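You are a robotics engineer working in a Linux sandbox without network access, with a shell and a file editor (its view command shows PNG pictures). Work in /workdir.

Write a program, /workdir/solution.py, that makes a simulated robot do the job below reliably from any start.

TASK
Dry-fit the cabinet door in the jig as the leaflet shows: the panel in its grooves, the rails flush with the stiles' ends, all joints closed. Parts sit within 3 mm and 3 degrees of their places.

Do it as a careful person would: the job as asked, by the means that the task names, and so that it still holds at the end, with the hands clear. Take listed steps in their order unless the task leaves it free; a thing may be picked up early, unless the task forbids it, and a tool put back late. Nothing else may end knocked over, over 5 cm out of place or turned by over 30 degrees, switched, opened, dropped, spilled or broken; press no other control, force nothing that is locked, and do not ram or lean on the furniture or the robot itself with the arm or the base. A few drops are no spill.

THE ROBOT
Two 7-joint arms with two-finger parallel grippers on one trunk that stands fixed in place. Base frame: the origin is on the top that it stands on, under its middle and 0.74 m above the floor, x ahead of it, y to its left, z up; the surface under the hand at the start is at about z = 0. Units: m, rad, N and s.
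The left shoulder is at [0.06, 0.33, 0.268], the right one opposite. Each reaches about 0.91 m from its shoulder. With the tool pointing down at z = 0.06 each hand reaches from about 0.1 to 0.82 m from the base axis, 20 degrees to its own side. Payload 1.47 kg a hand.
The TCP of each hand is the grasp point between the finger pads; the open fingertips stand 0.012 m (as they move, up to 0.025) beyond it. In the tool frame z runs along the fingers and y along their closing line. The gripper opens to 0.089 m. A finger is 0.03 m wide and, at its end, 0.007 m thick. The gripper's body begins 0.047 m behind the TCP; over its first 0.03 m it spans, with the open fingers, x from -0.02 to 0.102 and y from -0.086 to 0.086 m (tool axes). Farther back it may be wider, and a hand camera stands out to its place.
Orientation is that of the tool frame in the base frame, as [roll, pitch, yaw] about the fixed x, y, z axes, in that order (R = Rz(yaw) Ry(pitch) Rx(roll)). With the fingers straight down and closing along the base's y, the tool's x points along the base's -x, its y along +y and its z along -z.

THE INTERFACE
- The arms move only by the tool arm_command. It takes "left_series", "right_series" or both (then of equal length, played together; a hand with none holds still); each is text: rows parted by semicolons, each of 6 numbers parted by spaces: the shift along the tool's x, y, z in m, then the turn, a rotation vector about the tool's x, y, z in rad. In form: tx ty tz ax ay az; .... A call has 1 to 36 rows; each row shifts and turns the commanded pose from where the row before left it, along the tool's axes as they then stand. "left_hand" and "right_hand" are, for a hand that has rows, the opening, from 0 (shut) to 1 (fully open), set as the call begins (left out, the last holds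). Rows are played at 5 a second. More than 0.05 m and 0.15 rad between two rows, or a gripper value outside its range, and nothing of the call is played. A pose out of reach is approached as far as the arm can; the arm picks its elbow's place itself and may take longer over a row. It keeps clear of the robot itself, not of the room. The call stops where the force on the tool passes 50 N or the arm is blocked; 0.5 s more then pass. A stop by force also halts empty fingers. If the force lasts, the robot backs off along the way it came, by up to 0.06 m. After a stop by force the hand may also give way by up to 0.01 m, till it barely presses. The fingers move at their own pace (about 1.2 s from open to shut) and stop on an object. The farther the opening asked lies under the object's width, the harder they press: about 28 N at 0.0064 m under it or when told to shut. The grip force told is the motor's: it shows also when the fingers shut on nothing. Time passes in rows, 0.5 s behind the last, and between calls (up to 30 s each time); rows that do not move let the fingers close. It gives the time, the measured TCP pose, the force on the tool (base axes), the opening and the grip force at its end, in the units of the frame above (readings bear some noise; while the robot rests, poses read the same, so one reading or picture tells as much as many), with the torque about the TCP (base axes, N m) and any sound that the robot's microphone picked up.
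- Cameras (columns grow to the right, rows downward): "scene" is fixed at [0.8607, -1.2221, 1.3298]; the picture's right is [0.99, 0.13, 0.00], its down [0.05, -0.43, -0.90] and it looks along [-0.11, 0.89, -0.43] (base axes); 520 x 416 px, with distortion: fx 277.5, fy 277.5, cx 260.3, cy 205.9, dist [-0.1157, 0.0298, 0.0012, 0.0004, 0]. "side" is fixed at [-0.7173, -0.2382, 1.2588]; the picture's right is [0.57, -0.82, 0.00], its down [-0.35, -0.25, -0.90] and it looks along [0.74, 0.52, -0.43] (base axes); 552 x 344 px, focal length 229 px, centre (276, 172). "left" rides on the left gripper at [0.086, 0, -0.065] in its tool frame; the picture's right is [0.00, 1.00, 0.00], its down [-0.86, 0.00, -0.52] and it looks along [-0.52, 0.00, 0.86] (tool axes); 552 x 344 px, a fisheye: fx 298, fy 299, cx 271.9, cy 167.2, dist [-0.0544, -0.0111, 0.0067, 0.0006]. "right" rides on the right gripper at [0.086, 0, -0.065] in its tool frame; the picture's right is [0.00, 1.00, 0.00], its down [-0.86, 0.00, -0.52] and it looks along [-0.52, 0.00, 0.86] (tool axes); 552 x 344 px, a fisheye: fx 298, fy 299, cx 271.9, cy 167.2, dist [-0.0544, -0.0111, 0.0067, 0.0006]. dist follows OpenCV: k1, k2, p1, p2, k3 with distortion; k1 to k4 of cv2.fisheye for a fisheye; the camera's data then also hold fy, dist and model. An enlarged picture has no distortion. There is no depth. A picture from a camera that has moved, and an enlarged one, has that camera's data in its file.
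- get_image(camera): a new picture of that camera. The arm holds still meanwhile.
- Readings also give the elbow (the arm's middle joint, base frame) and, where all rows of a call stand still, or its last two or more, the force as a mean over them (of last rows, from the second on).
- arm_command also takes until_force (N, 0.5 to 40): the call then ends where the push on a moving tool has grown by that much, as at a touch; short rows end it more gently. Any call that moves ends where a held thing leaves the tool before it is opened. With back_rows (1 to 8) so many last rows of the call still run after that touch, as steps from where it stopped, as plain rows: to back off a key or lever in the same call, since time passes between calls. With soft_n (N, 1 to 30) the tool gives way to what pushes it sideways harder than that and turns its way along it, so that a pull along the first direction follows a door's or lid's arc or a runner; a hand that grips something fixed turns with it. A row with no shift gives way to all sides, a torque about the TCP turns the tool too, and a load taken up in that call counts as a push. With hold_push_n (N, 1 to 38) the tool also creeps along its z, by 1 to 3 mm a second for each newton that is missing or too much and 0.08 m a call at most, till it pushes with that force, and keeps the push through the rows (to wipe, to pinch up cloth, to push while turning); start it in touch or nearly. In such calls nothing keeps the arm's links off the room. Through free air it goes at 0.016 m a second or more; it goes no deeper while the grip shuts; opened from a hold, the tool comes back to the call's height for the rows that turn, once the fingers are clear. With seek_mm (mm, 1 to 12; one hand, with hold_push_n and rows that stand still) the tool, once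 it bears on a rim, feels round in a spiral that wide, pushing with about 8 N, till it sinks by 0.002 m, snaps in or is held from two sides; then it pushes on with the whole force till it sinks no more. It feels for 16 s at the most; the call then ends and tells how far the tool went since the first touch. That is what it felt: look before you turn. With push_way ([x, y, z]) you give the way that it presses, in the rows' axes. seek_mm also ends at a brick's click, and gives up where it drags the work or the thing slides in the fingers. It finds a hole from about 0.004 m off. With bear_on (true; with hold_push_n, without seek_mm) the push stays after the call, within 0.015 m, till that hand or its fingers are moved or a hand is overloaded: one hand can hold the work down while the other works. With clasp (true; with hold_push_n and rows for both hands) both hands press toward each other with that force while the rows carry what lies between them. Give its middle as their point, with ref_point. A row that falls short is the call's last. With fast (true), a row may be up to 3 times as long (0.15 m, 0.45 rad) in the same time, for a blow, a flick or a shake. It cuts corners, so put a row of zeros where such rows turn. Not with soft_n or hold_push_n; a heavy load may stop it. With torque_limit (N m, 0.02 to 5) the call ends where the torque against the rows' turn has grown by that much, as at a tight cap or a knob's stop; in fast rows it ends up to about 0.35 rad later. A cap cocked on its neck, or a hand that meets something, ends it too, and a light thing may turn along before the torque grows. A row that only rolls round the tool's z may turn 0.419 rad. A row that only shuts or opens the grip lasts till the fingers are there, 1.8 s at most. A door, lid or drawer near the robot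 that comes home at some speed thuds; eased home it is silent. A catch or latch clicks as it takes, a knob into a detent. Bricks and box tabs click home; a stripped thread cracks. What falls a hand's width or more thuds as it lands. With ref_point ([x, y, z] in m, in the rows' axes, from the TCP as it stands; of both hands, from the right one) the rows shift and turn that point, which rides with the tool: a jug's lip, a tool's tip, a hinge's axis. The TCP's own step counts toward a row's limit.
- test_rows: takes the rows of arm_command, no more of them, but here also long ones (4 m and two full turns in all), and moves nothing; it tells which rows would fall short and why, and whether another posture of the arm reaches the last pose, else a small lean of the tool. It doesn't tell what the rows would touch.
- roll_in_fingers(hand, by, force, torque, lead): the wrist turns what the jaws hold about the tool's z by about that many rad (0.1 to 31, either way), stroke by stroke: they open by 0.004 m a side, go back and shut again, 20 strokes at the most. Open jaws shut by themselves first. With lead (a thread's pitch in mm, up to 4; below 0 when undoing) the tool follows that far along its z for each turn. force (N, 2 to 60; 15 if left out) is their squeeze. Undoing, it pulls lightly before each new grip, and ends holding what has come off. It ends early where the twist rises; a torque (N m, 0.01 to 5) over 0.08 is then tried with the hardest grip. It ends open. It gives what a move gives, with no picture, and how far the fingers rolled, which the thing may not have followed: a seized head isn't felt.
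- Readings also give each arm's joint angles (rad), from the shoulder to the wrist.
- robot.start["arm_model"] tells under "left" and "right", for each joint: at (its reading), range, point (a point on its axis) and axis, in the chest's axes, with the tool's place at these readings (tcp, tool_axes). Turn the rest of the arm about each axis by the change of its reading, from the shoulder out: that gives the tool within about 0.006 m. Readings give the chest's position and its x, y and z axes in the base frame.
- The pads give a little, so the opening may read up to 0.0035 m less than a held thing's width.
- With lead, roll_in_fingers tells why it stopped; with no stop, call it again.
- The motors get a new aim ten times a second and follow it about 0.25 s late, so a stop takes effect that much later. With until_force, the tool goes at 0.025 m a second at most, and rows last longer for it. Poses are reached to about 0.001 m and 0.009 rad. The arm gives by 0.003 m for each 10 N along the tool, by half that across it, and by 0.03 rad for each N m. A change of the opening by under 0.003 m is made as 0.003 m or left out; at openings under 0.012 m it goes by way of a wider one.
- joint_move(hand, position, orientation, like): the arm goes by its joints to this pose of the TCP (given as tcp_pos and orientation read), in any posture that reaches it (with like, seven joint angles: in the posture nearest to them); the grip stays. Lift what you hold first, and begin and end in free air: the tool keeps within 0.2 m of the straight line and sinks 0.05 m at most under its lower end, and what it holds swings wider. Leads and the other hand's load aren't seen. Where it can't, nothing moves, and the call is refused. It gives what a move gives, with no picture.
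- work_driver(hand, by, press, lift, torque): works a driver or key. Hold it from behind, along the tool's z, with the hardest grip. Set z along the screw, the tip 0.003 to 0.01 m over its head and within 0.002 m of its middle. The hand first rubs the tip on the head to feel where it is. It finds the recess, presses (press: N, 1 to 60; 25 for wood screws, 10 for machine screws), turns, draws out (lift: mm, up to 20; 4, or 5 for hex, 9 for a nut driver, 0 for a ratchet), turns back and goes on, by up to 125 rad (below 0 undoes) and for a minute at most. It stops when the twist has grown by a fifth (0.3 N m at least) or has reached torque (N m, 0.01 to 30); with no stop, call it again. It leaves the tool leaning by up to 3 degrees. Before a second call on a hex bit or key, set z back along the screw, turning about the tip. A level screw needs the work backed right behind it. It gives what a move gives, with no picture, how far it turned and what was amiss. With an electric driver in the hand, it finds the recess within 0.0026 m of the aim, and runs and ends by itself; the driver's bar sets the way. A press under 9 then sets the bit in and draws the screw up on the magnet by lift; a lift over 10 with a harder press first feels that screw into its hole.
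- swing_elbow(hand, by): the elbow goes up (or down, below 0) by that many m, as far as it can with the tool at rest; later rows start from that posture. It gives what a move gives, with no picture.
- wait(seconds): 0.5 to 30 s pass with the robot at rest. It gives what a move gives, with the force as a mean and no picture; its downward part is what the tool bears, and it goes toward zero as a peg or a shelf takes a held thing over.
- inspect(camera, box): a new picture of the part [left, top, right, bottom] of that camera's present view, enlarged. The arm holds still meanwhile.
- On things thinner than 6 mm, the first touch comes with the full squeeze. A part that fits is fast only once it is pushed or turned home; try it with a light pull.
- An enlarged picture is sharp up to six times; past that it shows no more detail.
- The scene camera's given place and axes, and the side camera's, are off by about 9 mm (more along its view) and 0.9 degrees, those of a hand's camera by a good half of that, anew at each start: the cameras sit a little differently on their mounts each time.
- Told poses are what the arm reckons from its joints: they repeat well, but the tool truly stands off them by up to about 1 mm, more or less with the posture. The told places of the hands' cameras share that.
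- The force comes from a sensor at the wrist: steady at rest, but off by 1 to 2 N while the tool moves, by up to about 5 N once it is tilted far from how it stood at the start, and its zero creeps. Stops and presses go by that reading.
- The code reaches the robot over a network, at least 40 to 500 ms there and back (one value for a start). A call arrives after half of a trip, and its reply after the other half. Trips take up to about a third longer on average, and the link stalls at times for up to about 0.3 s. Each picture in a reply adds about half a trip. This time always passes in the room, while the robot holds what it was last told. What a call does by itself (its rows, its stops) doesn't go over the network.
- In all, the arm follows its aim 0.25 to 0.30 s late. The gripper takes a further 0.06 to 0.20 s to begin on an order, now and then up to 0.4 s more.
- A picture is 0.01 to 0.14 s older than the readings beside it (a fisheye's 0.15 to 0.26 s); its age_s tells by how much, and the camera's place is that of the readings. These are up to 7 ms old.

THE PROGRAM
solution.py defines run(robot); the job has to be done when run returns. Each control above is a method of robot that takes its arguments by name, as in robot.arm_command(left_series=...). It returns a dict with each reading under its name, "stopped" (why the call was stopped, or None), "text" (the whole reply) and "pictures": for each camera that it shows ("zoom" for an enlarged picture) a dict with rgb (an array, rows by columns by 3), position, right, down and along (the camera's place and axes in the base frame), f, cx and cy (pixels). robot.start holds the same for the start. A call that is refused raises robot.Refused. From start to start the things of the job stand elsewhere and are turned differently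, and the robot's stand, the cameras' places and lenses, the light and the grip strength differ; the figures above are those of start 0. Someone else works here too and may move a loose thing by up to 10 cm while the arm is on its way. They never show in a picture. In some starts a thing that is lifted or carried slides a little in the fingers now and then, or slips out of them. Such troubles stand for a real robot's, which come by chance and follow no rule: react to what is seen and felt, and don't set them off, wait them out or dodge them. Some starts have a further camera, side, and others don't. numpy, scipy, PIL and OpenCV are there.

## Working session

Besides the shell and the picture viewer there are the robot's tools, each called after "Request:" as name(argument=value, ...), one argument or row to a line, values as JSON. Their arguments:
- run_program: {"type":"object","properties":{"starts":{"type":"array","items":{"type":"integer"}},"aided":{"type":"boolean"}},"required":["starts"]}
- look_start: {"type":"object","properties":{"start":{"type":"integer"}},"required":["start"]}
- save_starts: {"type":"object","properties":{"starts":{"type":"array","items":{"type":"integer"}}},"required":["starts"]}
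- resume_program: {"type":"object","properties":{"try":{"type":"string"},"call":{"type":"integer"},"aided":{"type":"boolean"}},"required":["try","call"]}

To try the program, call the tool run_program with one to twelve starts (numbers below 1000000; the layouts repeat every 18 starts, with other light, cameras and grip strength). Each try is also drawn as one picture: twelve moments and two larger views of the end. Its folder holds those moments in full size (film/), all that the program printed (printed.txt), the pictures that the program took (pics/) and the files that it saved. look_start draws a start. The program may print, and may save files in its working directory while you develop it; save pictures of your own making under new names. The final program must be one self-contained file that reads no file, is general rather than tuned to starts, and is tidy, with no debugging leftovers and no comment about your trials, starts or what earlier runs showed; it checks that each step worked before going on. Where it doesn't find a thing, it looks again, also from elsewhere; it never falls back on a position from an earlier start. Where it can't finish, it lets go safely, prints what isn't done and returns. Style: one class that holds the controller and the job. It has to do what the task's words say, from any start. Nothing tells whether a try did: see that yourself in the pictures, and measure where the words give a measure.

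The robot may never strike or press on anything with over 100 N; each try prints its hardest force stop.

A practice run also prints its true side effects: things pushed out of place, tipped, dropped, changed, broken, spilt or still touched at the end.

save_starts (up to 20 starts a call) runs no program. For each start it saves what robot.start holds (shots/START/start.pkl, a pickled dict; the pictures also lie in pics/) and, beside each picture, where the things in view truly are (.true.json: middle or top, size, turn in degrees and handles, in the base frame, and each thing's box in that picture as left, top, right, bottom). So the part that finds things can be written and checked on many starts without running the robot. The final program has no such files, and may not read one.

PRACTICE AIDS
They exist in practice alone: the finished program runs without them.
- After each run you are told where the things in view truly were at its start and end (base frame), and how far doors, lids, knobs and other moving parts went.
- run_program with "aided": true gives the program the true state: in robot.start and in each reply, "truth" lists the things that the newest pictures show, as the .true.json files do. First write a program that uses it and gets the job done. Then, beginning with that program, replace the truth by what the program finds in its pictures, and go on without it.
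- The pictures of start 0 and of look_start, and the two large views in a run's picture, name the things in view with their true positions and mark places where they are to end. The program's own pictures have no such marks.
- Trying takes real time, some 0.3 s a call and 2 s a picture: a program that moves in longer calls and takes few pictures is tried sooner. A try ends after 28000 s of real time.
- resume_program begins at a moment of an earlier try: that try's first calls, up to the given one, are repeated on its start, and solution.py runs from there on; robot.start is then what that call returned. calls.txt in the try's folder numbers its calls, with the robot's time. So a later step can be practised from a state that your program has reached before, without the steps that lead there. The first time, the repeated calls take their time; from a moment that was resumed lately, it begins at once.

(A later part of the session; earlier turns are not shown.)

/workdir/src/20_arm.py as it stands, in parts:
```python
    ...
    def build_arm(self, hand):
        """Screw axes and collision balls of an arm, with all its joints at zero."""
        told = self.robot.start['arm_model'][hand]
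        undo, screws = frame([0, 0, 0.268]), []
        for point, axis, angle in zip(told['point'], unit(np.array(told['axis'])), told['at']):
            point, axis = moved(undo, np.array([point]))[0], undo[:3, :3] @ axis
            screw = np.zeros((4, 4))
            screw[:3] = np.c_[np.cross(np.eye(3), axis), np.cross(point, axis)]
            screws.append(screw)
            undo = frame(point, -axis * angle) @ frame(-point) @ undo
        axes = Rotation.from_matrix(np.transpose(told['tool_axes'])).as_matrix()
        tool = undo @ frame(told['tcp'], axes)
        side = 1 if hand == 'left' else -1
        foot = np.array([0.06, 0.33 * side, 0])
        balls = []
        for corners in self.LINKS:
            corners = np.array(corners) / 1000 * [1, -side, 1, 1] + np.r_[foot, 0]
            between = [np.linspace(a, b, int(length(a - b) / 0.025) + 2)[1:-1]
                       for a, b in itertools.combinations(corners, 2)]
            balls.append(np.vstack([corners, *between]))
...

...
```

```bash
cd /workdir && cat src/70_job.py src/80_run.py
```

```text
    # ------------------------------------------------------------------ getting ready

    def park(self, hand):
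        """Take a hand up and out to its own side."""
        arm = self.arms[hand]
        if arm.rest is None or self.gaps(hand, arm.rest).min() < 0.03 or not self.allowed(hand, arm.rest[None])[0]:
            places = self.places([0.47, 0.55, 0.63], [1.5 * arm.foot[1]], np.arange(-3, 3, 0.6))
            options = [self.posture_for(hand, place @ frame([0, 0, 0.29], self.DOWN)) for place in places]
            options = [(cost + abs(posture[6]), posture) for posture, cost in options if posture is not None]
            if not options:
                raise RuntimeError(f'the {hand} arm has no room to wait')
            arm.rest = min(options, key=lambda option: option[0])[1]
        if length(arm.rest - self.joints(hand)) > 0.2:
            self.travel(hand, arm.rest)

    def find_jig(self, hand):
        """See the jig from all round, which at first also shows how the camera sits on its mount."""
        def fit(pose, on_mount, first):
            jig.pose, mount.pose = pose, on_mount
            door = [Record(shape=seat.kind.shape, pose=pose @ seat.in_jig) for seat in self.seats if seat.part]
            self.adjust([jig], views, [(jig, self.ON_BENCH), (mount, mount.leeway)],
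                        (20, 16, 16, 12, 12, 8, 8, 8, 6, 6, 4, 4, 3, 2, 2)[first:], door)
            return Record(quality=self.support(jig, views, door), pose=jig.pose, on_mount=mount.pose)

        mount, jig, side = self.arms[hand].mount, Record(shape=self.jig.shape), 1 if hand == 'left' else -1
        last, on_mount = frame([0.49, 0.03, 0]) if self.jig.pose is None else self.jig.pose, mount.pose
        views = self.views_of(hand, [*last[:2, 3], 0.03], upright=True, offsets=[
            (-0.14, 0, 0.39), (0.01, -0.12 * side, 0.37), (0.17, 0.03 * side, 0.36), (0.01, 0.23 * side, 0.35)])
        plate = self.find_steel_plate(views)
        plate = plate @ frame(turn=[0, 0, np.pi * (plate[:3, 0] @ last[:3, 0] < 0)])  # its ends look alike
        guesses = [last] + [plate @ frame([shift, 0, 0]) for shift in (0, 0.02, -0.02)]
        fits = [fit(guess, on_mount, first) for guess in guesses for first in (0, 5)]
        for (jig_shift, jig_turn), (shift, turn) in self.random.normal(
                0, [self.ON_BENCH / 4, mount.leeway / 2], (20, 2, 6)).reshape(-1, 2, 2, 3):
            best = max(fits, key=lambda found: found.quality)
            fits.append(fit(best.pose @ frame(jig_shift, jig_turn), best.on_mount @ frame(shift, turn), 8))
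        best = max(fits, key=lambda found: found.quality)
        print('calibrate', hand, round(best.quality, 2), motion(best.pose)[[0, 1, 5]], mm(best.on_mount))  #D
        if best.quality < 0.55:
            mount.pose = on_mount
            raise RuntimeError(f'the {hand} camera does not show the jig')
        self.jig.pose, self.jig.quality, mount.pose, self.bench_views = best.pose, best.quality, best.on_mount, views
        self.jig.sightings[hand] = Record(pose=best.pose, views=views)
        self.lay_out_seats()

    def calibrate(self):
        """Fit both cameras to the one jig, as one alone can hardly tell its roll on the mount from a turn of the jig."""
        for hand in ('left', 'right', 'left'):
            self.park(self.OTHER[hand])
            self.find_jig(hand)
            first, second = self.jig.sightings.values()
            shift, turn = motion(inverse(first.pose) @ second.pose).reshape(2, 3)
            if length(shift) < 0.005 and length(turn) < 0.06:
                break
        else:
            raise RuntimeError('the jig does not stay in its place')
        views, mounts = first.views + second.views, [arm.mount for arm in self.arms.values()]
        self.adjust([self.jig], views, [(self.jig, self.ON_BENCH), *((mount, mount.leeway) for mount in mounts),
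                                        *((view, 0.3 * self.IN_VIEW) for view in views)], (8, 6, 6, 4, 4, 3, 3, 2, 2, 2))
        print('joint', round(self.support(self.jig, views), 2), motion(self.jig.pose)[[0, 1, 5]], shift, turn)  #D
        for mount in mounts:
            mount.leeway = np.zeros(6)
        self.lay_out_seats()

    def find_leaflet(self):
        views = self.views_of('right', [0.19, 0, 0.14], [(0.33, -0.35, 0.33), (0.45, -0.1, 0.33)])
        places = self.places(np.arange(0.12, 0.27, 0.006), np.arange(-0.13, 0.13, 0.008), np.arange(1.25, 1.9, 0.03))
        self.find(self.leaflet, views, places, [self.jig])
        self.bench_views = self.bench_views[:4] + views

    def find_wall(self):
        views = self.views_of('right', [0, 0.38, 0.47], [(0.42, -0.36, 0.19), (0.3, -0.5, 0.15)])
        views += self.views_of('right', [0.58, -0.42, 0], [(-0.1, 0.1, 0.45)], half_angle=0.57)
        places = self.places(np.arange(-0.08, 0.08, 0.008), np.arange(0.38, 0.68, 0.008), np.arange(-0.1, 0.1, 0.012))
        self.find(self.wall, self.bench_views + views, places, [self.jig, self.leaflet])

    def find(self, thing, views, places, others):
        seen = Record(shape=thing.shape, pose=None)
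        quality = self.search(seen, views, places, self.ON_BENCH, others)
        print('find', thing.name, round(quality, 2), motion(seen.pose)[[0, 1, 5]])  #D
        if quality < 0.4:
            raise RuntimeError(f'the pictures do not show the {thing.name}')
        thing.pose = seen.pose

    def slide_leaflet(self, goal):
        """Take the leaflet by its top edge and carry it just over the bench to another place."""
        def way_to(tool):
            return [frame([0.03, 0, 0.09]) @ tool, frame([-0.006, 0, 0.04]) @ tool, tool]

        start, options = self.leaflet.pose, []
        self.leaflet.pose = min(start, goal, key=lambda pose: pose[1, 3])
        for along, lean, roll in itertools.product((0, 0.03, -0.03), (0, 0.3, -0.3), (0, np.pi)):
            grasp = self.SHEET @ frame([along, 0.001, 0.287], [0, np.pi + lean, 0]) @ frame(turn=[0, 0, roll])
            posture, cost = self.posture_for('right', *way_to(start @ grasp), *way_to(goal @ grasp)[::-1])
            options.append((cost + 30 * abs(along), posture, grasp))
        self.leaflet.pose, (cost, posture, grasp) = start, min(options, key=lambda option: option[0])
        if cost == np.inf:
            raise RuntimeError('the right hand cannot move the leaflet')
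        self.travel('right', posture)
        self.grip('right', 0.06)
        if not self.feel('right', way_to(start @ grasp)):
            self.grip('right', 0)
            up = frame([0, 0, 0.004])
            self.feel('right', [up @ start @ grasp, up @ goal @ grasp, goal @ grasp], force=10)
            self.grip('right', 0.06)
        self.leaflet.pose = self.tool('right') @ inverse(grasp)
        self.play('right', way_to(self.tool('right'))[::-1], 0.015)
        self.grip('right', 0.089)
        self.persist(self.find_leaflet)

    def bring_leaflet(self, goal):
        for tolerance in (0.004, 0.01, 0.015, 0.03):
            if length(moved(self.leaflet.pose - goal, self.leaflet.shape.corners)).max() < tolerance:
                return self.park('right')
            if tolerance < 0.03:
                self.slide_leaflet(goal)
        raise RuntimeError('the leaflet does not come along')

    # Postures that sketch the left arm's way: round the stud, between the rod's tip and the mast, up, and forward.
    WAY_OUT = np.array([[0.15, -0.95, -1.1, 1.55, -0.75, 1.75, 1.6], [-0.25, -0.82, -0.8, 1.3, -0.9, 1.8, 1.1],
                        [-0.8, -1.05, -0.2, 1.65, -1.1, 2.05, 0.8], [-0.85, -1.2, 0, 1.7, -0.2, 2.15, 0.85],
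                        [-0.9, -1.15, 0.2, 1.78, -0.05, 1.5, 0.85], [-1.45, -1.3, 0.5, 1.72, -0.25, 1.4, 0.8],
                        [-1.78, -1.1, 0.8, 1.6, -0.25, 1.2, 0.5], [-1.75, -0.3, 0.9, 1.48, -0.05, 1.1, 0.25],
                        [-1.2, 0.45, 1.3, 1.48, 0.2, 1.15, 0.1], [-0.6, 0.75, 0.95, 1.35, 0.45, 1.35, 0],
                        [0.2, 0.55, 0.1, 1.2, 0.1, 1.45, 0]])

    def way_out(self):
        """Join the sketched way where that is easiest, and fit it to the room as measured."""
        now = self.joints('left')
        room = [self.gaps('left', self.spaced([now, posture], 0.1)).min() for posture in self.WAY_OUT]
        rest = self.WAY_OUT[np.argmax(np.minimum(room, 0) + 1e-4 * np.arange(len(room))):]
        return self.ease('left', np.vstack([self.explore('left', now, rest[0]), rest[1:]]), 80)

    def place_aside(self):
        """The nearest place for the leaflet that is clear of the left arm's way out, the right arm's foot and the jig."""
        def cost(move):
            foot = self.box([-0.21, -0.097, 0], [0.21, 0.097, 0.01], home @ move)
            lacks = [0.006 - (self.distance(self.sheet(home @ move), middles[:, 0]) - radii[0]).min(),
                     0.077 - self.distance(foot, self.arms['right'].foot),
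                     0.008 - self.distance(foot, moved(self.jig.pose, self.jig.shape.corners)).min()]
            return 100 * np.maximum(lacks, 0).sum() + np.abs(motion(move)) @ [1, 3, 0, 0, 0, 1]

        home, self.leaflet.pose = self.leaflet.pose, self.leaflet.pose @ frame([-0.1, 0, 0])
        middles, radii = self.body('left', self.way_out())
        self.leaflet.pose = home
        moves = self.places(-np.arange(0, 0.14, 0.01), -np.arange(0, 0.04, 0.01), (0, 0.04, 0.08, 0.12))
        return home @ min(moves, key=cost)

    def free_left_arm(self):
        """Bring the left elbow out from behind the rod. Its shoulder sweeps wide, so the leaflet may have to make way."""
        self.persist(self.find_wall)
        if self.joints('left')[1] < 0.05:
            self.park('right')
            self.bring_leaflet(self.place_aside())
            self.follow('left', self.way_out())

    def get_ready(self):
        self.persist(self.find_jig, 'right')
        self.persist(self.find_leaflet)
        home = self.leaflet.pose
        self.persist(self.free_left_arm)
        aside, self.leaflet.pose = self.leaflet.pose, home
        self.park('left')
        self.leaflet.pose = aside
        self.bring_leaflet(home)
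        self.persist(self.calibrate)

    # ------------------------------------------------------------------ the job

    def persist(self, step, *arguments):
        """Take a step, three times at most."""
        for tries_left in (2, 1, 0):
            try:
                return step(*arguments)
            except self.troubles as trouble:
                if not tries_left:
                    raise
                print(f'Setback: {trouble}.')
                self.relooks += 1

    def lay_out_seats(self):
        for seat in self.seats:
            seat.pose = self.jig.pose @ seat.in_jig
            self.note_door(seat, seat.part)

    def fill(self, seat):
        """Bring a part into a seat, for choice the one that stands most nearly as it is needed."""
        parts = [part for part in self.loose if part.kind is seat.kind]
        for part in sorted(parts, key=lambda part: -(seat.pose @ part.kind.alike @ inverse(part.pose))[:, 2, 2].max()):
            self.examine(part)
            if self.apart(part, seat.pose)[0] < 0.0025:
                self.forget(part)
                return self.note_door(seat, part)
            giver, taker, meeting = self.choose_holds(part, seat)
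            print(self.robot.n, seat.name, giver and show(giver, part.pose), meeting and show(taker, taker.goal))  #D
            if giver:
                self.fetch(part, giver, taker, meeting)
                return self.set_in(seat, taker)
        if not any(self.rescue(part) for part in parts):
            self.loose = []
            raise RuntimeError(f'no {seat.kind.name} can be grasped')
        return self.clear_hands()

    def clear_hands(self):
        """Both hands up, empty and open."""
        hands = [hand for hand, arm in self.arms.items() if arm.rest is not None]
        for hand in sorted(hands, key=lambda hand: self.arms[hand].load is not None):
            self.rise(hand)
            if self.arms[hand].load:
                self.put_down(hand)
            self.grip(hand, 0.089)
            self.park(hand)

    def assemble(self):
        """Fill the seats in their order, and take stock again after each setback."""
        setbacks, upset = 0, False
        for _ in range(45):
            try:
                if upset:
                    self.clear_hands()
                if upset or len(self.fitted) == len(self.seats):
                    self.check_door()
                upset, empty = False, [seat for seat in self.seats if not seat.part]
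                if not empty:
                    return
                self.find_missing_parts()
                if not any(part.kind is empty[0].kind for part in self.loose):
                    setbacks, self.loose = setbacks + 3, []
                    raise RuntimeError(f'the {empty[0].name} is nowhere to be seen')
                self.fill(empty[0])
            except self.troubles as trouble:
                print(self.robot.n, end=' ')  #D
                print(f'Setback: {trouble}.')
                setbacks, upset, self.relooks = setbacks + 1, True, self.relooks + 1
                if setbacks > 8:  #D
                    raise  #D
                if setbacks > 15:
                    raise

    def tidy_up(self):
        self.clear_hands()
        try:
            self.put_board_back()
        except self.troubles:
            self.clear_hands()
            raise

    def run(self):
        try:
            self.get_ready()
            self.assemble()
            print('The door is dry-fitted.')
        except self.troubles as trouble:
            missing = [seat.name for seat in self.seats if not seat.part]
            print(f'Giving up: {trouble}. Not done: {", ".join([*missing, "the last check of the door"])}.')
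        try:
            self.persist(self.tidy_up)
        except self.troubles as trouble:
            print(f'Not tidied up: {trouble}.')
```

```bash
cd /workdir && python3 - <<'E'
p='src/20_arm.py'
s=open(p).read()
old="""        return Record(hand=hand, screws=np.array(screws), tool=tool, foot=foot, balls=balls,
                      elbow=foot + [[0.0525, 0, 0.561]], load=None, rest=None, mount=Record(pose=np.eye(4), leeway=self.ON_MOUNT))"""
new="""        return Record(hand=hand, screws=np.array(screws), tool=tool, foot=foot, balls=balls, load=None, rest=None,
                      elbow=foot + [[0.0525, 0, 0.561]], mount=Record(pose=np.eye(4), leeway=self.ON_MOUNT))"""
if old in s:
    open(p,'w').write(s.replace(old,new))
E
dev/final && awk 'length>124' solution.py | wc -l && (python3 -m pyflakes solution.py 2>&1 | head); grep -n 'robot\.n\b\|truth\|open(\|show(\|mm(' solution.py | head; rm -rf backup/src_051; cp -r src backup/src_051; cp solution.py backup/solution_051.py; tail -8 solution.py; df -h /workdir | tail -1
```

```text
0
python3.13: No module named pyflakes
        try:
            self.persist(self.tidy_up)
        except self.troubles as trouble:
            print(f'Not tidied up: {trouble}.')


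def run(robot):
    DoorFitter(robot).run()
/dev/vda        252G   18G   64G  22% /
```

Request:
run_program(
  starts=[352,353,354,355,356,357,358,359,360,361,362,363],
)

```text
start 352: the program ran to its end; ended at 1191 s after 536 calls; force stops 0; side effects: none; picture: runs/051_start352/film.png
truly, at the start (base frame, m): door jig middle [0.551, 0.03, 0.055], turned -64.0 degrees; grooved stile middle [0.482, -0.263, 0.038], turned -160.0 degrees; tenoned rail middle [0.363, 0.28, 0.047], turned -108.0 degrees; tenoned rail middle [0.495, 0.459, 0.047], turned -151.0 degrees; thin door panel middle [0.442, 0.351, 0.056], turned 86.0 degrees; grooved stile middle [0.506, -0.329, 0.038], turned -160.0 degrees; leaflet middle [0.206, -0.017, 0.133], turned 86.0 degrees; stile board middle [0.494, -0.296, 0.011], turned 110.0 degrees
truly, at the end (base frame, m): door jig middle [0.551, 0.03, 0.055], turned -64.0 degrees; grooved stile middle [0.551, 0.03, 0.049], turned -64.0 degrees; tenoned rail middle [0.512, 0.112, 0.115], turned -64.0 degrees; tenoned rail middle [0.591, -0.053, 0.115], turned 115.0 degrees; thin door panel middle [0.552, 0.029, 0.114], turned -64.0 degrees; grooved stile middle [0.551, 0.03, 0.182], turned -64.0 degrees; rail board middle [0.486, 0.349, 0.012], turned 86.0 degrees; stile board middle [0.494, -0.296, 0.011], turned 110.0 degrees
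The door is dry-fitted.

start 353: the program ran to its end; ended at 1691 s after 649 calls; force stops 0; side effects: none; picture: runs/051_start353/film.png
truly, at the start (base frame, m): 
truly, at the end (base frame, m): door jig middle [0.548, 0.066, 0.055], turned -64.0 degrees; grooved stile middle [0.548, 0.066, 0.049], turned -63.0 degrees; tenoned rail middle [0.507, 0.149, 0.115], turned -64.0 degrees; tenoned rail middle [0.589, -0.016, 0.115], turned 117.0 degrees; thin door panel middle [0.548, 0.066, 0.114], turned -63.0 degrees; grooved stile middle [0.548, 0.066, 0.182], turned -63.0 degrees; rail board middle [0.494, 0.367, 0.012], turned 86.0 degrees; stile board middle [0.517, -0.296, 0.011], turned 94.0 degrees
The door is dry-fitted.

start 354: the program ran to its end; ended at 1208 s after 520 calls; force stops 0; side effects: none; picture: runs/051_start354/film.png
truly, at the start (base frame, m): door jig middle [0.526, -0.018, 0.055], turned 176.0 degrees; grooved stile middle [0.524, -0.247, 0.038], turned -180.0 degrees; tenoned rail middle [0.567, 0.222, 0.047], turned 179.0 degrees; tenoned rail middle [0.599, 0.528, 0.01], turned -45.0 degrees; thin door panel middle [0.424, 0.409, 0.056], turned 85.0 degrees; grooved stile middle [0.524, -0.317, 0.038], turned -180.0 degrees; leaflet middle [0.196, -0.036, 0.133], turned 81.0 degrees; stile board middle [0.524, -0.282, 0.011], turned 90.0 degrees
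truly, at the end (base frame, m): door jig middle [0.526, -0.018, 0.055], turned 176.0 degrees; grooved stile middle [0.527, -0.018, 0.049], turned 176.0 degrees; tenoned rail middle [0.618, -0.024, 0.115], turned 176.0 degrees; tenoned rail middle [0.435, -0.011, 0.115], turned -4.0 degrees; thin door panel middle [0.526, -0.018, 0.114], turned -4.0 degrees; grooved stile middle [0.528, -0.018, 0.182], turned 176.0 degrees; rail board middle [0.468, 0.405, 0.012], turned 85.0 degrees; stile board middle [0.524, -0.283, 0.011], turned 90.0 degrees
The door is dry-fitted.

start 355: the program ran to its end; ended at 1418 s after 603 calls; force stops 0; side effects: none; picture: runs/051_start355/film.png
truly, at the start (base frame, m): 
truly, at the end (base frame, m): door jig middle [0.515, -0.064, 0.055], turned -2.0 degrees; grooved stile middle [0.515, -0.064, 0.049], turned 178.0 degrees; tenoned rail middle [0.424, -0.061, 0.115], turned -2.0 degrees; tenoned rail middle [0.607, -0.068, 0.115], turned 178.0 degrees; thin door panel middle [0.515, -0.064, 0.114], turned -2.0 degrees; grooved stile middle [0.515, -0.064, 0.182], turned 178.0 degrees; rail board middle [0.481, 0.379, 0.012], turned 86.0 degrees; stile board middle [0.478, -0.29, 0.011], turned 96.0 degrees
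The door is dry-fitted.

start 356: the program ran to its end; ended at 1677 s after 707 calls; force stops 0; side effects: none; picture: runs/051_start356/film.png
truly, at the start (base frame, m): door jig middle [0.455, 0.03, 0.055], turned 117.0 degrees; grooved stile middle [0.518, -0.376, 0.033], turned 19.0 degrees; tenoned rail middle [0.373, 0.409, 0.047], turned -56.0 degrees; tenoned rail middle [0.475, 0.237, 0.015], turned 140.0 degrees; thin door panel middle [0.445, 0.36, 0.056], turned 90.0 degrees; grooved stile middle [0.523, -0.279, 0.038], turned 173.0 degrees; leaflet middle [0.186, -0.047, 0.133], turned 86.0 degrees; rail board middle [0.49, 0.36, 0.012], turned 90.0 degrees; stile board middle [0.528, -0.244, 0.011], turned 83.0 degrees
truly, at the end (base frame, m): door jig middle [0.455, 0.03, 0.055], turned 117.0 degrees; grooved stile middle [0.455, 0.03, 0.049], turned 117.0 degrees; tenoned rail middle [0.497, -0.052, 0.115], turned 117.0 degrees; tenoned rail middle [0.414, 0.112, 0.115], turned -63.0 degrees; thin door panel middle [0.455, 0.03, 0.114], turned -63.0 degrees; grooved stile middle [0.456, 0.029, 0.182], turned -63.0 degrees; rail board middle [0.49, 0.36, 0.012], turned 90.0 degrees; stile board middle [0.528, -0.244, 0.011], turned 83.0 degrees
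The door is dry-fitted.

start 357: the program ran to its end; ended at 1543 s after 720 calls; force stops 0; side effects: none; picture: runs/051_start357/film.png
truly, at the start (base frame, m): 
truly, at the end (base frame, m): door jig middle [0.525, 0.055, 0.055], turned -123.0 degrees; grooved stile middle [0.526, 0.056, 0.049], turned -122.0 degrees; tenoned rail middle [0.574, 0.132, 0.115], turned -123.0 degrees; tenoned rail middle [0.476, -0.023, 0.115], turned 58.0 degrees; thin door panel middle [0.525, 0.054, 0.114], turned 58.0 degrees; grooved stile middle [0.525, 0.055, 0.182], turned -122.0 degrees; stile board middle [0.486, -0.339, 0.011], turned 88.0 degrees; rail board middle [0.464, 0.378, 0.012], turned 75.0 degrees
The door is dry-fitted.

start 358: the program ran to its end; ended at 1432 s after 675 calls; force stops 0; side effects: none; picture: runs/051_start358/film.png
truly, at the start (base frame, m): door jig middle [0.455, 0.062, 0.055], turned 92.0 degrees; grooved stile middle [0.435, -0.13, 0.029], turned -2.0 degrees; tenoned rail middle [0.36, 0.395, 0.047], turned -65.0 degrees; tenoned rail middle [0.588, 0.302, 0.047], turned -149.0 degrees; thin door panel middle [0.44, 0.372, 0.056], turned 90.0 degrees; grooved stile middle [0.485, -0.311, 0.038], turned 166.0 degrees; leaflet middle [0.177, -0.046, 0.133], turned 87.0 degrees; rail board middle [0.485, 0.372, 0.012], turned 90.0 degrees; stile board middle [0.494, -0.277, 0.011], turned 76.0 degrees
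truly, at the end (base frame, m): door jig middle [0.455, 0.062, 0.055], turned 92.0 degrees; grooved stile middle [0.455, 0.061, 0.049], turned 92.0 degrees; tenoned rail middle [0.459, -0.03, 0.115], turned 92.0 degrees; tenoned rail middle [0.452, 0.153, 0.115], turned -88.0 degrees; thin door panel middle [0.455, 0.061, 0.114], turned -88.0 degrees; grooved stile middle [0.456, 0.063, 0.182], turned -88.0 degrees; rail board middle [0.485, 0.372, 0.012], turned 90.0 degrees; stile board middle [0.494, -0.277, 0.011], turned 75.0 degrees
The door is dry-fitted.

start 359: the program ran to its end; ended at 1652 s after 797 calls; force stops 0; side effects: none; picture: runs/051_start359/film.png
truly, at the start (base frame, m): door jig middle [0.475, -0.006, 0.055], turned -169.0 degrees; grooved stile middle [0.442, -0.203, 0.037], turned -30.0 degrees; tenoned rail middle [0.631, 0.34, 0.047], turned 99.0 degrees; tenoned rail middle [0.513, 0.494, 0.047], turned -170.0 degrees; thin door panel middle [0.444, 0.301, 0.056], turned 65.0 degrees; grooved stile middle [0.476, -0.323, 0.038], turned 175.0 degrees; leaflet middle [0.198, 0.042, 0.133], turned 88.0 degrees; stile board middle [0.479, -0.288, 0.011], turned 85.0 degrees; rail board middle [0.484, 0.282, 0.012], turned 65.0 degrees
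truly, at the end (base frame, m): door jig middle [0.475, -0.006, 0.055], turned -169.0 degrees; grooved stile middle [0.475, -0.006, 0.049], turned 11.0 degrees; tenoned rail middle [0.565, 0.012, 0.115], turned -169.0 degrees; tenoned rail middle [0.385, -0.024, 0.115], turned 11.0 degrees; thin door panel middle [0.476, -0.006, 0.114], turned 11.0 degrees; grooved stile middle [0.475, -0.006, 0.182], turned -169.0 degrees; stile board middle [0.479, -0.288, 0.011], turned 85.0 degrees; rail board middle [0.484, 0.282, 0.012], turned 65.0 degrees
Setback: the rail slipped out of the left hand.
The door is dry-fitted.

start 360: the program ran to its end; ended at 542 s after 240 calls; force stops 0; side effects: none; picture: runs/051_start360/film.png
truly, at the start (base frame, m): door jig middle [0.466, 0.02, 0.055], turned -102.0 degrees; grooved stile middle [0.539, -0.248, 0.038], turned -179.0 degrees; tenoned rail middle [0.585, 0.444, 0.047], turned 179.0 degrees; tenoned rail middle [0.362, 0.337, 0.015], turned -174.0 degrees; thin door panel middle [0.43, 0.389, 0.056], turned 86.0 degrees; grooved stile middle [0.518, -0.283, 0.038], turned -180.0 degrees; rail board middle [0.475, 0.386, 0.012], turned 86.0 degrees; leaflet middle [0.197, 0.043, 0.133], turned 80.0 degrees; stile board middle [0.518, -0.248, 0.011], turned 90.0 degrees
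truly, at the end (base frame, m): door jig middle [0.466, 0.02, 0.055], turned -102.0 degrees; grooved stile middle [0.539, -0.248, 0.038], turned -179.0 degrees; tenoned rail middle [0.585, 0.444, 0.047], turned 179.0 degrees; tenoned rail middle [0.362, 0.337, 0.015], turned -174.0 degrees; thin door panel middle [0.43, 0.389, 0.056], turned 86.0 degrees; grooved stile middle [0.518, -0.283, 0.038], turned -180.0 degrees; stile board middle [0.518, -0.248, 0.011], turned 90.0 degrees
Setback: the left arm does not get through.
Setback: the left arm does not get through.
Giving up: the left arm does not get through. Not done: bottom stile, first rail, second rail, panel, top stile, the last check of the door.

start 361: the program ran to its end; ended at 1388 s after 670 calls; force stops 0; side effects: none; picture: runs/051_start361/film.png
truly, at the start (base frame, m): door jig middle [0.529, 0.128, 0.055], turned -2.0 degrees; grooved stile middle [0.508, -0.056, 0.029], turned 4.0 degrees; tenoned rail middle [0.379, 0.455, 0.047], turned -105.0 degrees; tenoned rail middle [0.472, 0.571, 0.051], turned 94.0 degrees; thin door panel middle [0.443, 0.493, 0.056], turned 89.0 degrees; grooved stile middle [0.498, -0.202, 0.038], turned -179.0 degrees; leaflet middle [0.19, 0.045, 0.133], turned 98.0 degrees; stile board middle [0.498, -0.167, 0.011], turned 91.0 degrees
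truly, at the end (base frame, m): door jig middle [0.529, 0.128, 0.055], turned -2.0 degrees; grooved stile middle [0.53, 0.128, 0.049], turned -2.0 degrees; tenoned rail middle [0.62, 0.125, 0.115], turned 178.0 degrees; tenoned rail middle [0.437, 0.131, 0.115], turned -2.0 degrees; thin door panel middle [0.529, 0.128, 0.114], turned -2.0 degrees; grooved stile middle [0.529, 0.128, 0.182], turned 178.0 degrees; rail board middle [0.493, 0.492, 0.012], turned 89.0 degrees; stile board middle [0.498, -0.167, 0.011], turned 91.0 degrees
The door is dry-fitted.

start 362: the program ran to its end; ended at 1500 s after 767 calls; force stops 0; side effects: none; picture: runs/051_start362/film.png
truly, at the start (base frame, m): door jig middle [0.502, 0.016, 0.055], turned 163.0 degrees; grooved stile middle [0.525, -0.197, 0.034], turned -41.0 degrees; tenoned rail middle [0.35, 0.405, 0.047], turned -109.0 degrees; tenoned rail middle [0.451, 0.393, 0.051], turned -70.0 degrees; thin door panel middle [0.417, 0.403, 0.056], turned 110.0 degrees; grooved stile middle [0.461, -0.32, 0.038], turned 156.0 degrees; leaflet middle [0.184, -0.005, 0.133], turned 93.0 degrees; rail board middle [0.463, 0.42, 0.012], turned 110.0 degrees
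truly, at the end (base frame, m): door jig middle [0.502, 0.016, 0.055], turned 163.0 degrees; grooved stile middle [0.503, 0.015, 0.049], turned -17.0 degrees; tenoned rail middle [0.59, -0.012, 0.115], turned 163.0 degrees; tenoned rail middle [0.415, 0.043, 0.115], turned -17.0 degrees; thin door panel middle [0.503, 0.016, 0.114], turned -17.0 degrees; grooved stile middle [0.502, 0.016, 0.182], turned 163.0 degrees; rail board middle [0.463, 0.42, 0.012], turned 110.0 degrees; stile board middle [0.475, -0.288, 0.011], turned 66.0 degrees
The door is dry-fitted.

start 363: the program ran to its end; ended at 1810 s after 812 calls; force stops 0; side effects: pressed on rag rail with the arm or base; picture: runs/051_start363/film.png
truly, at the start (base frame, m): 
truly, at the end (base frame, m): door jig middle [0.524, 0.01, 0.055], turned 146.0 degrees; grooved stile middle [0.524, 0.01, 0.049], turned 146.0 degrees; tenoned rail middle [0.448, 0.061, 0.115], turned -34.0 degrees; tenoned rail middle [0.6, -0.041, 0.115], turned 146.0 degrees; thin door panel middle [0.525, 0.01, 0.114], turned -34.0 degrees; grooved stile middle [0.524, 0.01, 0.182], turned 146.0 degrees; rail board middle [0.477, 0.423, 0.012], turned 73.0 degrees; stile board middle [0.507, -0.29, 0.011], turned 73.0 degrees
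The door is dry-fitted.
```

```bash
cd /workdir
ls runs/051_start360 runs/051_start363; sed -n 330,640p solution.py
```

```text
runs/051_start360:
calls.txt
film
film.png
pics
printed.txt
solution.py

runs/051_start363:
calls.txt
film
film.png
pics
printed.txt
solution.py

    def gaps(self, hand, postures, low=False, other=None):
        """Room between each link and each obstacle: [posture, pair].

        Gaps count for more near the shoulder, where a link strays less from its plan, but the elbow
        gives the leaflet a wide berth. Unless low, the hand has to stay above the work. other is the
        other arm's posture, by default its present one.
        """
        peer, foot = self.OTHER[hand], self.arms[hand].foot
        middles, radii = self.body(hand, postures)
        centres = middles.mean(2)
        sizes = (length(middles[0] - centres[0, :, None]) + radii).max(1)
        peer_middles, peer_radii = self.body(peer, self.joints(peer) if other is None else other)

        def to_peer(points):
            apart = cdist(points.reshape(-1, 3), peer_middles.reshape(-1, 3)) - peer_radii.ravel()
            return apart.min(1).reshape(points.shape[:-1])

        boxes = [self.box(foot, foot + [0, 0, 0.3], rounding=0.1), *self.work_space(), *self.fixtures()]
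        gaps = []
        for distance in [*(partial(self.distance, box) for box in boxes), to_peer]:
            near = np.nonzero(distance(centres) - sizes < 0.06)
            gaps.append(np.full(centres.shape[:2], 0.06))
            gaps[-1][near] = (distance(middles[near]) - radii[near[1]]).min(1, initial=0.06)
        gaps = np.stack(gaps, 2)
        gaps[:, :4, 0] = 1
        to_shoulder = length(middles[:, 6, :, None] - middles[:, 0, None, :12]) - radii[6, :, None] - radii[0, :12]
        gaps[:, 6, 0] = np.minimum(gaps[:, 6, 0], to_shoulder.min((1, 2)) - 0.015)
        if low:
            gaps[:, 5:, 1:3] = gaps[:, 5:, -2:] = 1
        gaps[:, 1, -2] = 2 * gaps[:, 1, -2] - 0.06
        gaps[:, 0] *= 5
        gaps[:, 1] *= 1.5
        return gaps.reshape(len(gaps), -1)

    def strain(self, hand, postures, gaps=None):
        """Terms that grow as a posture nears an obstacle, a joint stop or a singularity."""
        gaps = self.gaps(hand, postures) if gaps is None else gaps
        tight = np.maximum(1 - gaps / 0.06, 0) ** 2 + 3 * np.maximum(1 - gaps / 0.02, 0) ** 2
        over = np.maximum(np.maximum(self.LOW - postures, postures - self.HIGH) + 0.15, 0)
        stiff = np.maximum(0.06 - self.swivel(hand, postures)[2], 0)
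        return np.c_[12 * tight, 8 * over, 60 * stiff]

    def allowed(self, hand, postures):
        """Which postures are in range, with the left elbow ahead of the rod and no shoulder beyond the leaflet's corner."""
        turns = np.linspace(self.joints(hand), postures, 7).reshape(-1, 7)
        shoulder = self.arms[hand].balls[0][:1]
        room = self.distance(self.fixtures()[-1], moved(self.links(hand, turns)[:, 0], shoulder[:, :3])) - shoulder[0, 3]
        return (np.all((postures > self.LOW) & (postures < self.HIGH), 1) & ((postures[:, 1] > 0.25) | (hand == 'right'))
                & (room.reshape(7, -1).min(0) > min(0.003, room[0, 0] - 0.003)))

    def postures_at(self, hand, tool):
        """Postures that hold the tool at a pose, with the elbow anywhere from one side over the top to the other."""
        arm = self.arms[hand]
        wrist = tool[:3, 3] - 0.25 * tool[:3, 2] - arm.foot - [0, 0, 0.268]
        if length(wrist) > 0.72:
            return np.zeros((0, 7))
        sense, bend = arm.screws[0, 1, 0], np.arccos((length(wrist) - 0.06) / 0.67)
        side, swivels = unit(np.cross([0, 0, 1], wrist)), np.linspace(-1.5, 1.5, 19)[:, None]
        out = np.cos(swivels) * np.cross(unit(wrist), side) + np.sin(swivels) * side
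        upper = np.cos(bend + 0.25) * unit(wrist) + np.sin(bend + 0.25) * out
        forward = np.where((upper @ (wrist * [1, 1, 0]) > 0) | (hand == 'left'), 1, -1)[:, None]
        hinge = forward * unit(np.cross([0, 0, 1], upper))
        seeds = np.zeros((len(swivels), 7))
        seeds[:, 0] = sense * np.arctan2(-hinge[:, 0], hinge[:, 1])
        seeds[:, 1] = forward[:, 0] * np.arccos(upper[:, 2])
        seeds[:, 2] = arm.screws[2, 1, 0] * np.arctan2(hinge @ wrist, np.cross(hinge, upper) @ wrist)
        seeds[:, 3] = 2 * bend + 0.4
        pointing = tool[:3, 2] @ self.links(hand, seeds)[:, 3, :3, :3]
        seeds[:, 4] = arm.screws[4, 1, 0] * np.arctan2(pointing[:, 1], pointing[:, 0])
        seeds[:, 5] = np.arccos(pointing[:, 2].clip(-1, 1))
        local = inverse(self.forward(hand, seeds)[0]) @ tool
        seeds[:, 6] = np.arctan2(local[:, 1, 0], local[:, 0, 0]) * arm.screws[6, 1, 0]
        postures, miss = self.reach(hand, seeds, tool, 8)
        postures[:, 6] = (postures[:, 6] + np.pi) % (2 * np.pi) - np.pi
        return postures[(miss < 5e-4) & self.allowed(hand, postures)]

    def posture_for(self, hand, *tools, **where):
        """The easiest posture at the first of these poses from which rows lead down through the rest, and its cost."""
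        ways = self.postures_at(hand, tools[-1])[:, None]
        for tool in self.line(tools[::-1], 0.04):
            if len(ways):
                postures, miss = self.reach(hand, ways[:, 0], tool, 4)
                ways = np.concatenate([postures[:, None], ways], 1)[(miss < 0.002) & self.allowed(hand, postures)]
        if len(ways):
            ways = ways[self.gaps(hand, ways[:, 0], **where).min(1) > 0.012]
        if not len(ways):
            return None, np.inf
        postures = ways.reshape(-1, 7)
        gaps = self.gaps(hand, postures, low=len(tools) > 1, **where)
        costs = np.where(gaps.min(1) > 0.018, length(self.strain(hand, postures, gaps)), np.inf)
        costs = min(len(tools), 2) * costs.reshape(len(ways), -1).max(1) + np.minimum(ways[:, -1, 2] ** 2, 2)
        return ways[costs.argmin(), 0] if costs.min() < np.inf else None, costs.min()

    # ------------------------------------------------------------------ planning

    @staticmethod
    def spaced(path, step):
        """The same path through joint space, with evenly spaced nodes."""
        path = np.asarray(path)
        run = np.r_[0, np.cumsum(length(np.diff(path, axis=0) * [1, 1.5, 1, 1, 0.6, 0.6, 0.4]))]
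        marks = np.linspace(0, run[-1], int(run[-1] / step) + 2)
        return np.transpose([np.interp(marks, run, angles) for angles in path.T])

    def explore(self, hand, start, goal):
        """A free path between two postures: trees grow from both till they meet."""
        trees = []
        for root in (start, goal):
            nodes = [root]
            while self.gaps(hand, nodes[-1]).min() < 0.02 and len(nodes) < 25:
                tries = nodes[-1] + self.random.normal(0, 0.012, (60, 7))
                nodes.append(tries[length(self.strain(hand, tries)).argmin()])
            trees.append(Record(nodes=nodes, parents=list(range(-1, len(nodes) - 1))))

        def grow(tree, aim, need):
            last = length((np.array(tree.nodes) - aim) * [1, 1.5, 0.8, 0.8, 0.3, 0.3, 0.1]).argmin()
            line = self.spaced([tree.nodes[last], aim], 0.05)[1:]
            for piece in np.array_split(line, (len(line) + 3) // 4):
                if self.gaps(hand, piece).min() < need:
                    return False
                tree.nodes.append(piece[-1])
                tree.parents.append(last)
                last = len(tree.nodes) - 1
            return True

        def branch(tree, node):
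            return (branch(tree, tree.parents[node]) if tree.parents[node] >= 0 else []) + [tree.nodes[node]]

        for attempt in range(6000):
            need = max(0.015 - attempt * 4e-6, 0.003)
            one, other = trees[attempt % 2], trees[1 - attempt % 2]
            count = len(one.nodes)
            if attempt:
                near = one.nodes[self.random.integers(count)]
                aim = near + self.random.uniform(0, 0.5) * (other.nodes[0] - near) + self.random.normal(0, 0.6, 7)
                grow(one, np.clip(aim, self.LOW + 0.3, self.HIGH - 0.3), need)
            if (len(one.nodes) > count or not attempt) and grow(other, one.nodes[-1], need):
                return np.array(branch(trees[0], -1) + branch(trees[1], -1)[::-1])
        raise RuntimeError(f'the {hand} arm has no free way')

    def ease(self, hand, path, rounds):
        """Pull a path short, away from obstacles, and into motions that rows and elbow swings can make.

        A load's own way counts most, and keeps well in from the bench's edges.
        """
        load = self.arms[hand].load

        def terms(paths):
            steps = np.diff(paths, axis=1).reshape(-1, 7)
            middles = (paths[:, 1:] + paths[:, :-1]).reshape(-1, 7) / 2
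            way, rise, _ = self.swivel(hand, middles)
            swing = way * (np.sum(way * steps, 1) * (1.5 + 25 * np.exp(-(rise / 0.03) ** 2)))[:, None]
            strain = self.strain(hand, middles) * np.sqrt(length(steps) ** 2 + 1e-4)[:, None]
            if load:
                places = (self.forward(hand, paths.reshape(-1, 7))[0] @ load.in_hand)[:, :3, 3].reshape(len(paths), -1, 3)
                brink = np.maximum(0.2 - self.inland(places[:, 1:].reshape(-1, 3)), 0)
                strain = np.c_[strain, 25 * np.diff(places, axis=1).reshape(-1, 3), 16 * brink]
            return np.c_[steps * [1, 1.5, 1, 1, 0.6, 0.6, 0.4], swing, strain].reshape(len(paths), len(path) - 1, -1)

        for turn in range(rounds):
            path = self.spaced(path, 0.12) if turn % 5 == 0 else path
            count = len(path)
            if count < 3:
                break
            nudged = np.tile(path, (15, 1, 1))
            for k in range(14):
                nudged[k, k // 7::2, k % 7] += 1e-4
            values = terms(nudged)
            slopes = ((values[:14] - values[14]) / 1e-4).transpose(1, 0, 2)
            curve, pull = np.zeros((7 * count, 7 * count)), np.zeros(7 * count)
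            for i, slope in enumerate(slopes):
                slope, span = np.roll(slope, 7 * (i % 2), 0), slice(7 * i, 7 * i + 14)
                curve[span, span] += slope @ slope.T
                pull[span] += slope @ values[14, i]
            tries = np.tile(path, (7, 1, 1))
            for trial, damping in zip(tries, (0.03, 0.2, 1, 5, 30, 300)):
                step = np.linalg.solve(curve[7:-7, 7:-7] + damping * np.eye(7 * count - 14), pull[7:-7])
                trial[1:-1] -= step.reshape(-1, 7) / max(1, np.abs(step).max() / 0.2)
            costs = (terms(tries) ** 2).sum((1, 2))
            path = tries[costs.argmin()]
            if costs.min() > 0.997 * costs[-1]:
                break
        return self.spaced(path, 0.06)

    def plan(self, hand, goal):
        """A path to a posture: the straight one where that is well clear."""
        path = self.spaced([self.joints(hand), goal], 0.06)
        expected = self.predict(hand, path[0], self.forward(hand, path[1:])[0])
        if (expected is None or self.arms[hand].load or length(expected[-1] - goal) > 0.5
                or self.gaps(hand, expected).min() < 0.045):
            return self.ease(hand, self.explore(hand, path[0], goal), 80)
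        return expected

    # ------------------------------------------------------------------ moving

    @staticmethod
    def line(poses, step=0.03):
        """Poses along straight lines between the given ones, a row apart; the first is left out."""
        out = []
        for a, b in zip(poses, poses[1:]):
            move = motion(inverse(a) @ b)
            count = int(max(length(move[:3]) / step, length(move[3:]) / (4 * step))) + 1
            out += [a @ frame(move[:3] * k / count, move[3:] * k / count) for k in range(1, count + 1)]
        return out

    def play(self, hand, poses, step=0.03, opening=None, **options):
        """Take the tool from where it stands through the poses. Returns why it stopped early, or None."""
        poses = [self.tool(hand), *poses]
        poses = np.array(poses[:1] + self.line(poses, step))
        rows = motion(inverse(poses[:-1]) @ poses[1:])
        if opening is not None:
            options[hand + '_hand'] = float(np.clip(opening / 0.089, 0, 1))
        for first in range(0, len(rows), 36):
            options[hand + '_series'] = ';'.join(' '.join(f'{v:.6f}' for v in row) for row in rows[first:first + 36])
            self.state = self.robot.arm_command(**options)
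            self.check_grips()
            if self.state['stopped']:
                return self.state['stopped']
        return None

    def swing(self, hand, aim):
        """Swing the elbow toward a posture, as far as it has room and its height tells the way."""
        now = self.joints(hand)
        way = self.swivel(hand, now[None])[0][0]
        arc = now + np.linspace(0, way @ (aim - now), 5)[:, None] * way
        arc = self.reach(hand, arc, self.forward(hand, now)[0][0], 3)[0]
        rises, room = np.diff(self.elbow_height(hand, arc)), self.gaps(hand, arc).min(1)
        rise = rises @ np.cumprod((rises * rises[0] > 0) & (room[1:] > min(0.006, room[0] - 5e-4)))
        if abs(rise) > 0.002 and abs(rises[0]) > 0.012 * length(arc[1] - arc[0]):
            self.state = self.robot.swing_elbow(hand=hand, by=float(rise))

    def travel(self, hand, goal):
        self.follow(hand, self.plan(hand, goal))
        if length(goal - self.joints(hand)) > 0.08:
            self.swing(hand, goal)

    def rejoin(self, hand, path, rounds):
        """Bend the beginning of a path to where the arm truly is."""
        return np.vstack([self.ease(hand, np.vstack([self.joints(hand), path[:35]]), rounds), path[35:]])

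    def follow(self, hand, path):
        """Go along a path of postures, in pieces short enough for the elbow to keep to it."""
        least, setbacks, came = 1, 0, [self.tool(hand)]
        for _ in range(200):
            tools, expected = self.forward(hand, path[:60])[0], path[:1]
            for tool in tools[1:]:
                expected = np.r_[expected, self.reach(hand, expected[-1:], tool, 3)[0]]
            room, steps = self.gaps(hand, expected).min(1), np.arange(len(tools))
            stray = length(self.body(hand, expected)[0] - self.body(hand, path[:60])[0])[:, 1].max(1) + 0.001 * steps
            safe = ((stray < 0.4 * room) | (steps <= least)) & (room > min(0.006, room[0] - 5e-4))
            count = np.cumprod(safe).sum() - 1
            if count and not self.play(hand, tools[1:count + 1]):
                self.swing(hand, path[count])
                if count == len(path) - 1:
                    return
                came += list(tools[1:count + 1])
                least = least + 1 if length(self.joints(hand) - path[0]) < 0.1 else 1
                path = self.rejoin(hand, path[count + 1:], 4)
                continue
            got = length(expected[:count + 1] - self.joints(hand)).argmin()
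            came += list(tools[1:got + 1])
            self.play(hand, came[:-8:-1], 0.015)
            came, setbacks = came[:-6] or came[:1], setbacks + (3 if count else 1)
            if setbacks > 4:
                break
            path = self.rejoin(hand, path[got:], 60)
        raise RuntimeError(f'the {hand} arm does not get through')

    def fixtures(self):
        """Boxes round what stands near the arms: the camera mast, the room and, last, the leaflet."""
        boxes = [self.box([0, 0, -0.15], [0, 0, 0.59], frame([0, 0, 0.15], [0, -0.274, 0]), 0.02),
                 self.box([-0.11, -0.04, 0.78], [-0.11, 0.04, 0.78], rounding=0.05)]
        if self.wall.pose is not None:
            at = self.wall.pose
            rod = self.box([0, -0.371, 0.46], [0, 0, 0.46], at, 0.009)
            stud = self.box([-0.045, 0.003, 0], [0.08, 0.05, 2], at)
            lamp = self.box([-0.125, -0.037, 0.45], [0.125, 0.037, 0.73], at @ frame([-0.354, -0.203, 0], [0, 0, 2.065]))
            beyond = [([-0.05, 0.41, 0], [0.05, 2, 2]), ([0, 0.5, 0], [1, 2, 2]), ([-1, -2, 0], [-0.31, 2, 2])]
            boxes += [rod, stud, lamp] + [self.box(low, high, at) for low, high in beyond]
        if self.leaflet.pose is not None:
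            return boxes + [self.sheet(self.leaflet.pose)]
        return boxes + [self.box([0.13, -0.25, 0], [0.33, 0.25, 0.265])]

    def sheet(self, pose):
        return self.box([-0.21, 0, 0], [0.21, 0.002, 0.297], pose @ self.SHEET, 0.009)

    def work_space(self):
        """Two boxes that a travelling hand stays out of: the loose parts' and the door's."""
        loose = self.box([0.2, -0.8, -0.1], [0.8, 0.9, 0.11])
        if self.jig.pose is None:
            return [loose, loose]
        return [loose, self.box([-0.125, -0.012, 0], [0.125, 0.012, self.door_height], self.jig.pose)]

    # ------------------------------------------------------------------ looking

    def picture(self, hand, target, half_angle):
        """An enlarged picture from a hand's camera, centred on a point."""
        if self.state is not self.at_rest:
            self.state = self.at_rest = self.robot.wait(seconds=0.5)
        x, y, z = moved(inverse(self.tool(hand)), np.array([target]))[0] - [0.086, 0, -0.065]
        ray = unit(np.array([y, -0.855 * x - 0.518 * z, -0.518 * x + 0.855 * z]))
        half = min(298 * half_angle, 166)
        middle = np.clip([272, 167] + 298 * np.arccos(ray[2]) * unit(ray[:2]), half, np.array([552, 344]) - half)
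        box = [int(v) for v in np.r_[middle - half, middle + half]]
        return self.make_view(hand, self.robot.inspect(camera=hand, box=box)['pictures']['zoom'])

    def aim(self, hand, target, offsets, upright=False):
        """Bring a camera to target + the first offset that it can reach, facing the target. Returns whether it could.

        With upright the camera leads on the far side of the hand, so that views from all round also roll it round.
        """
```

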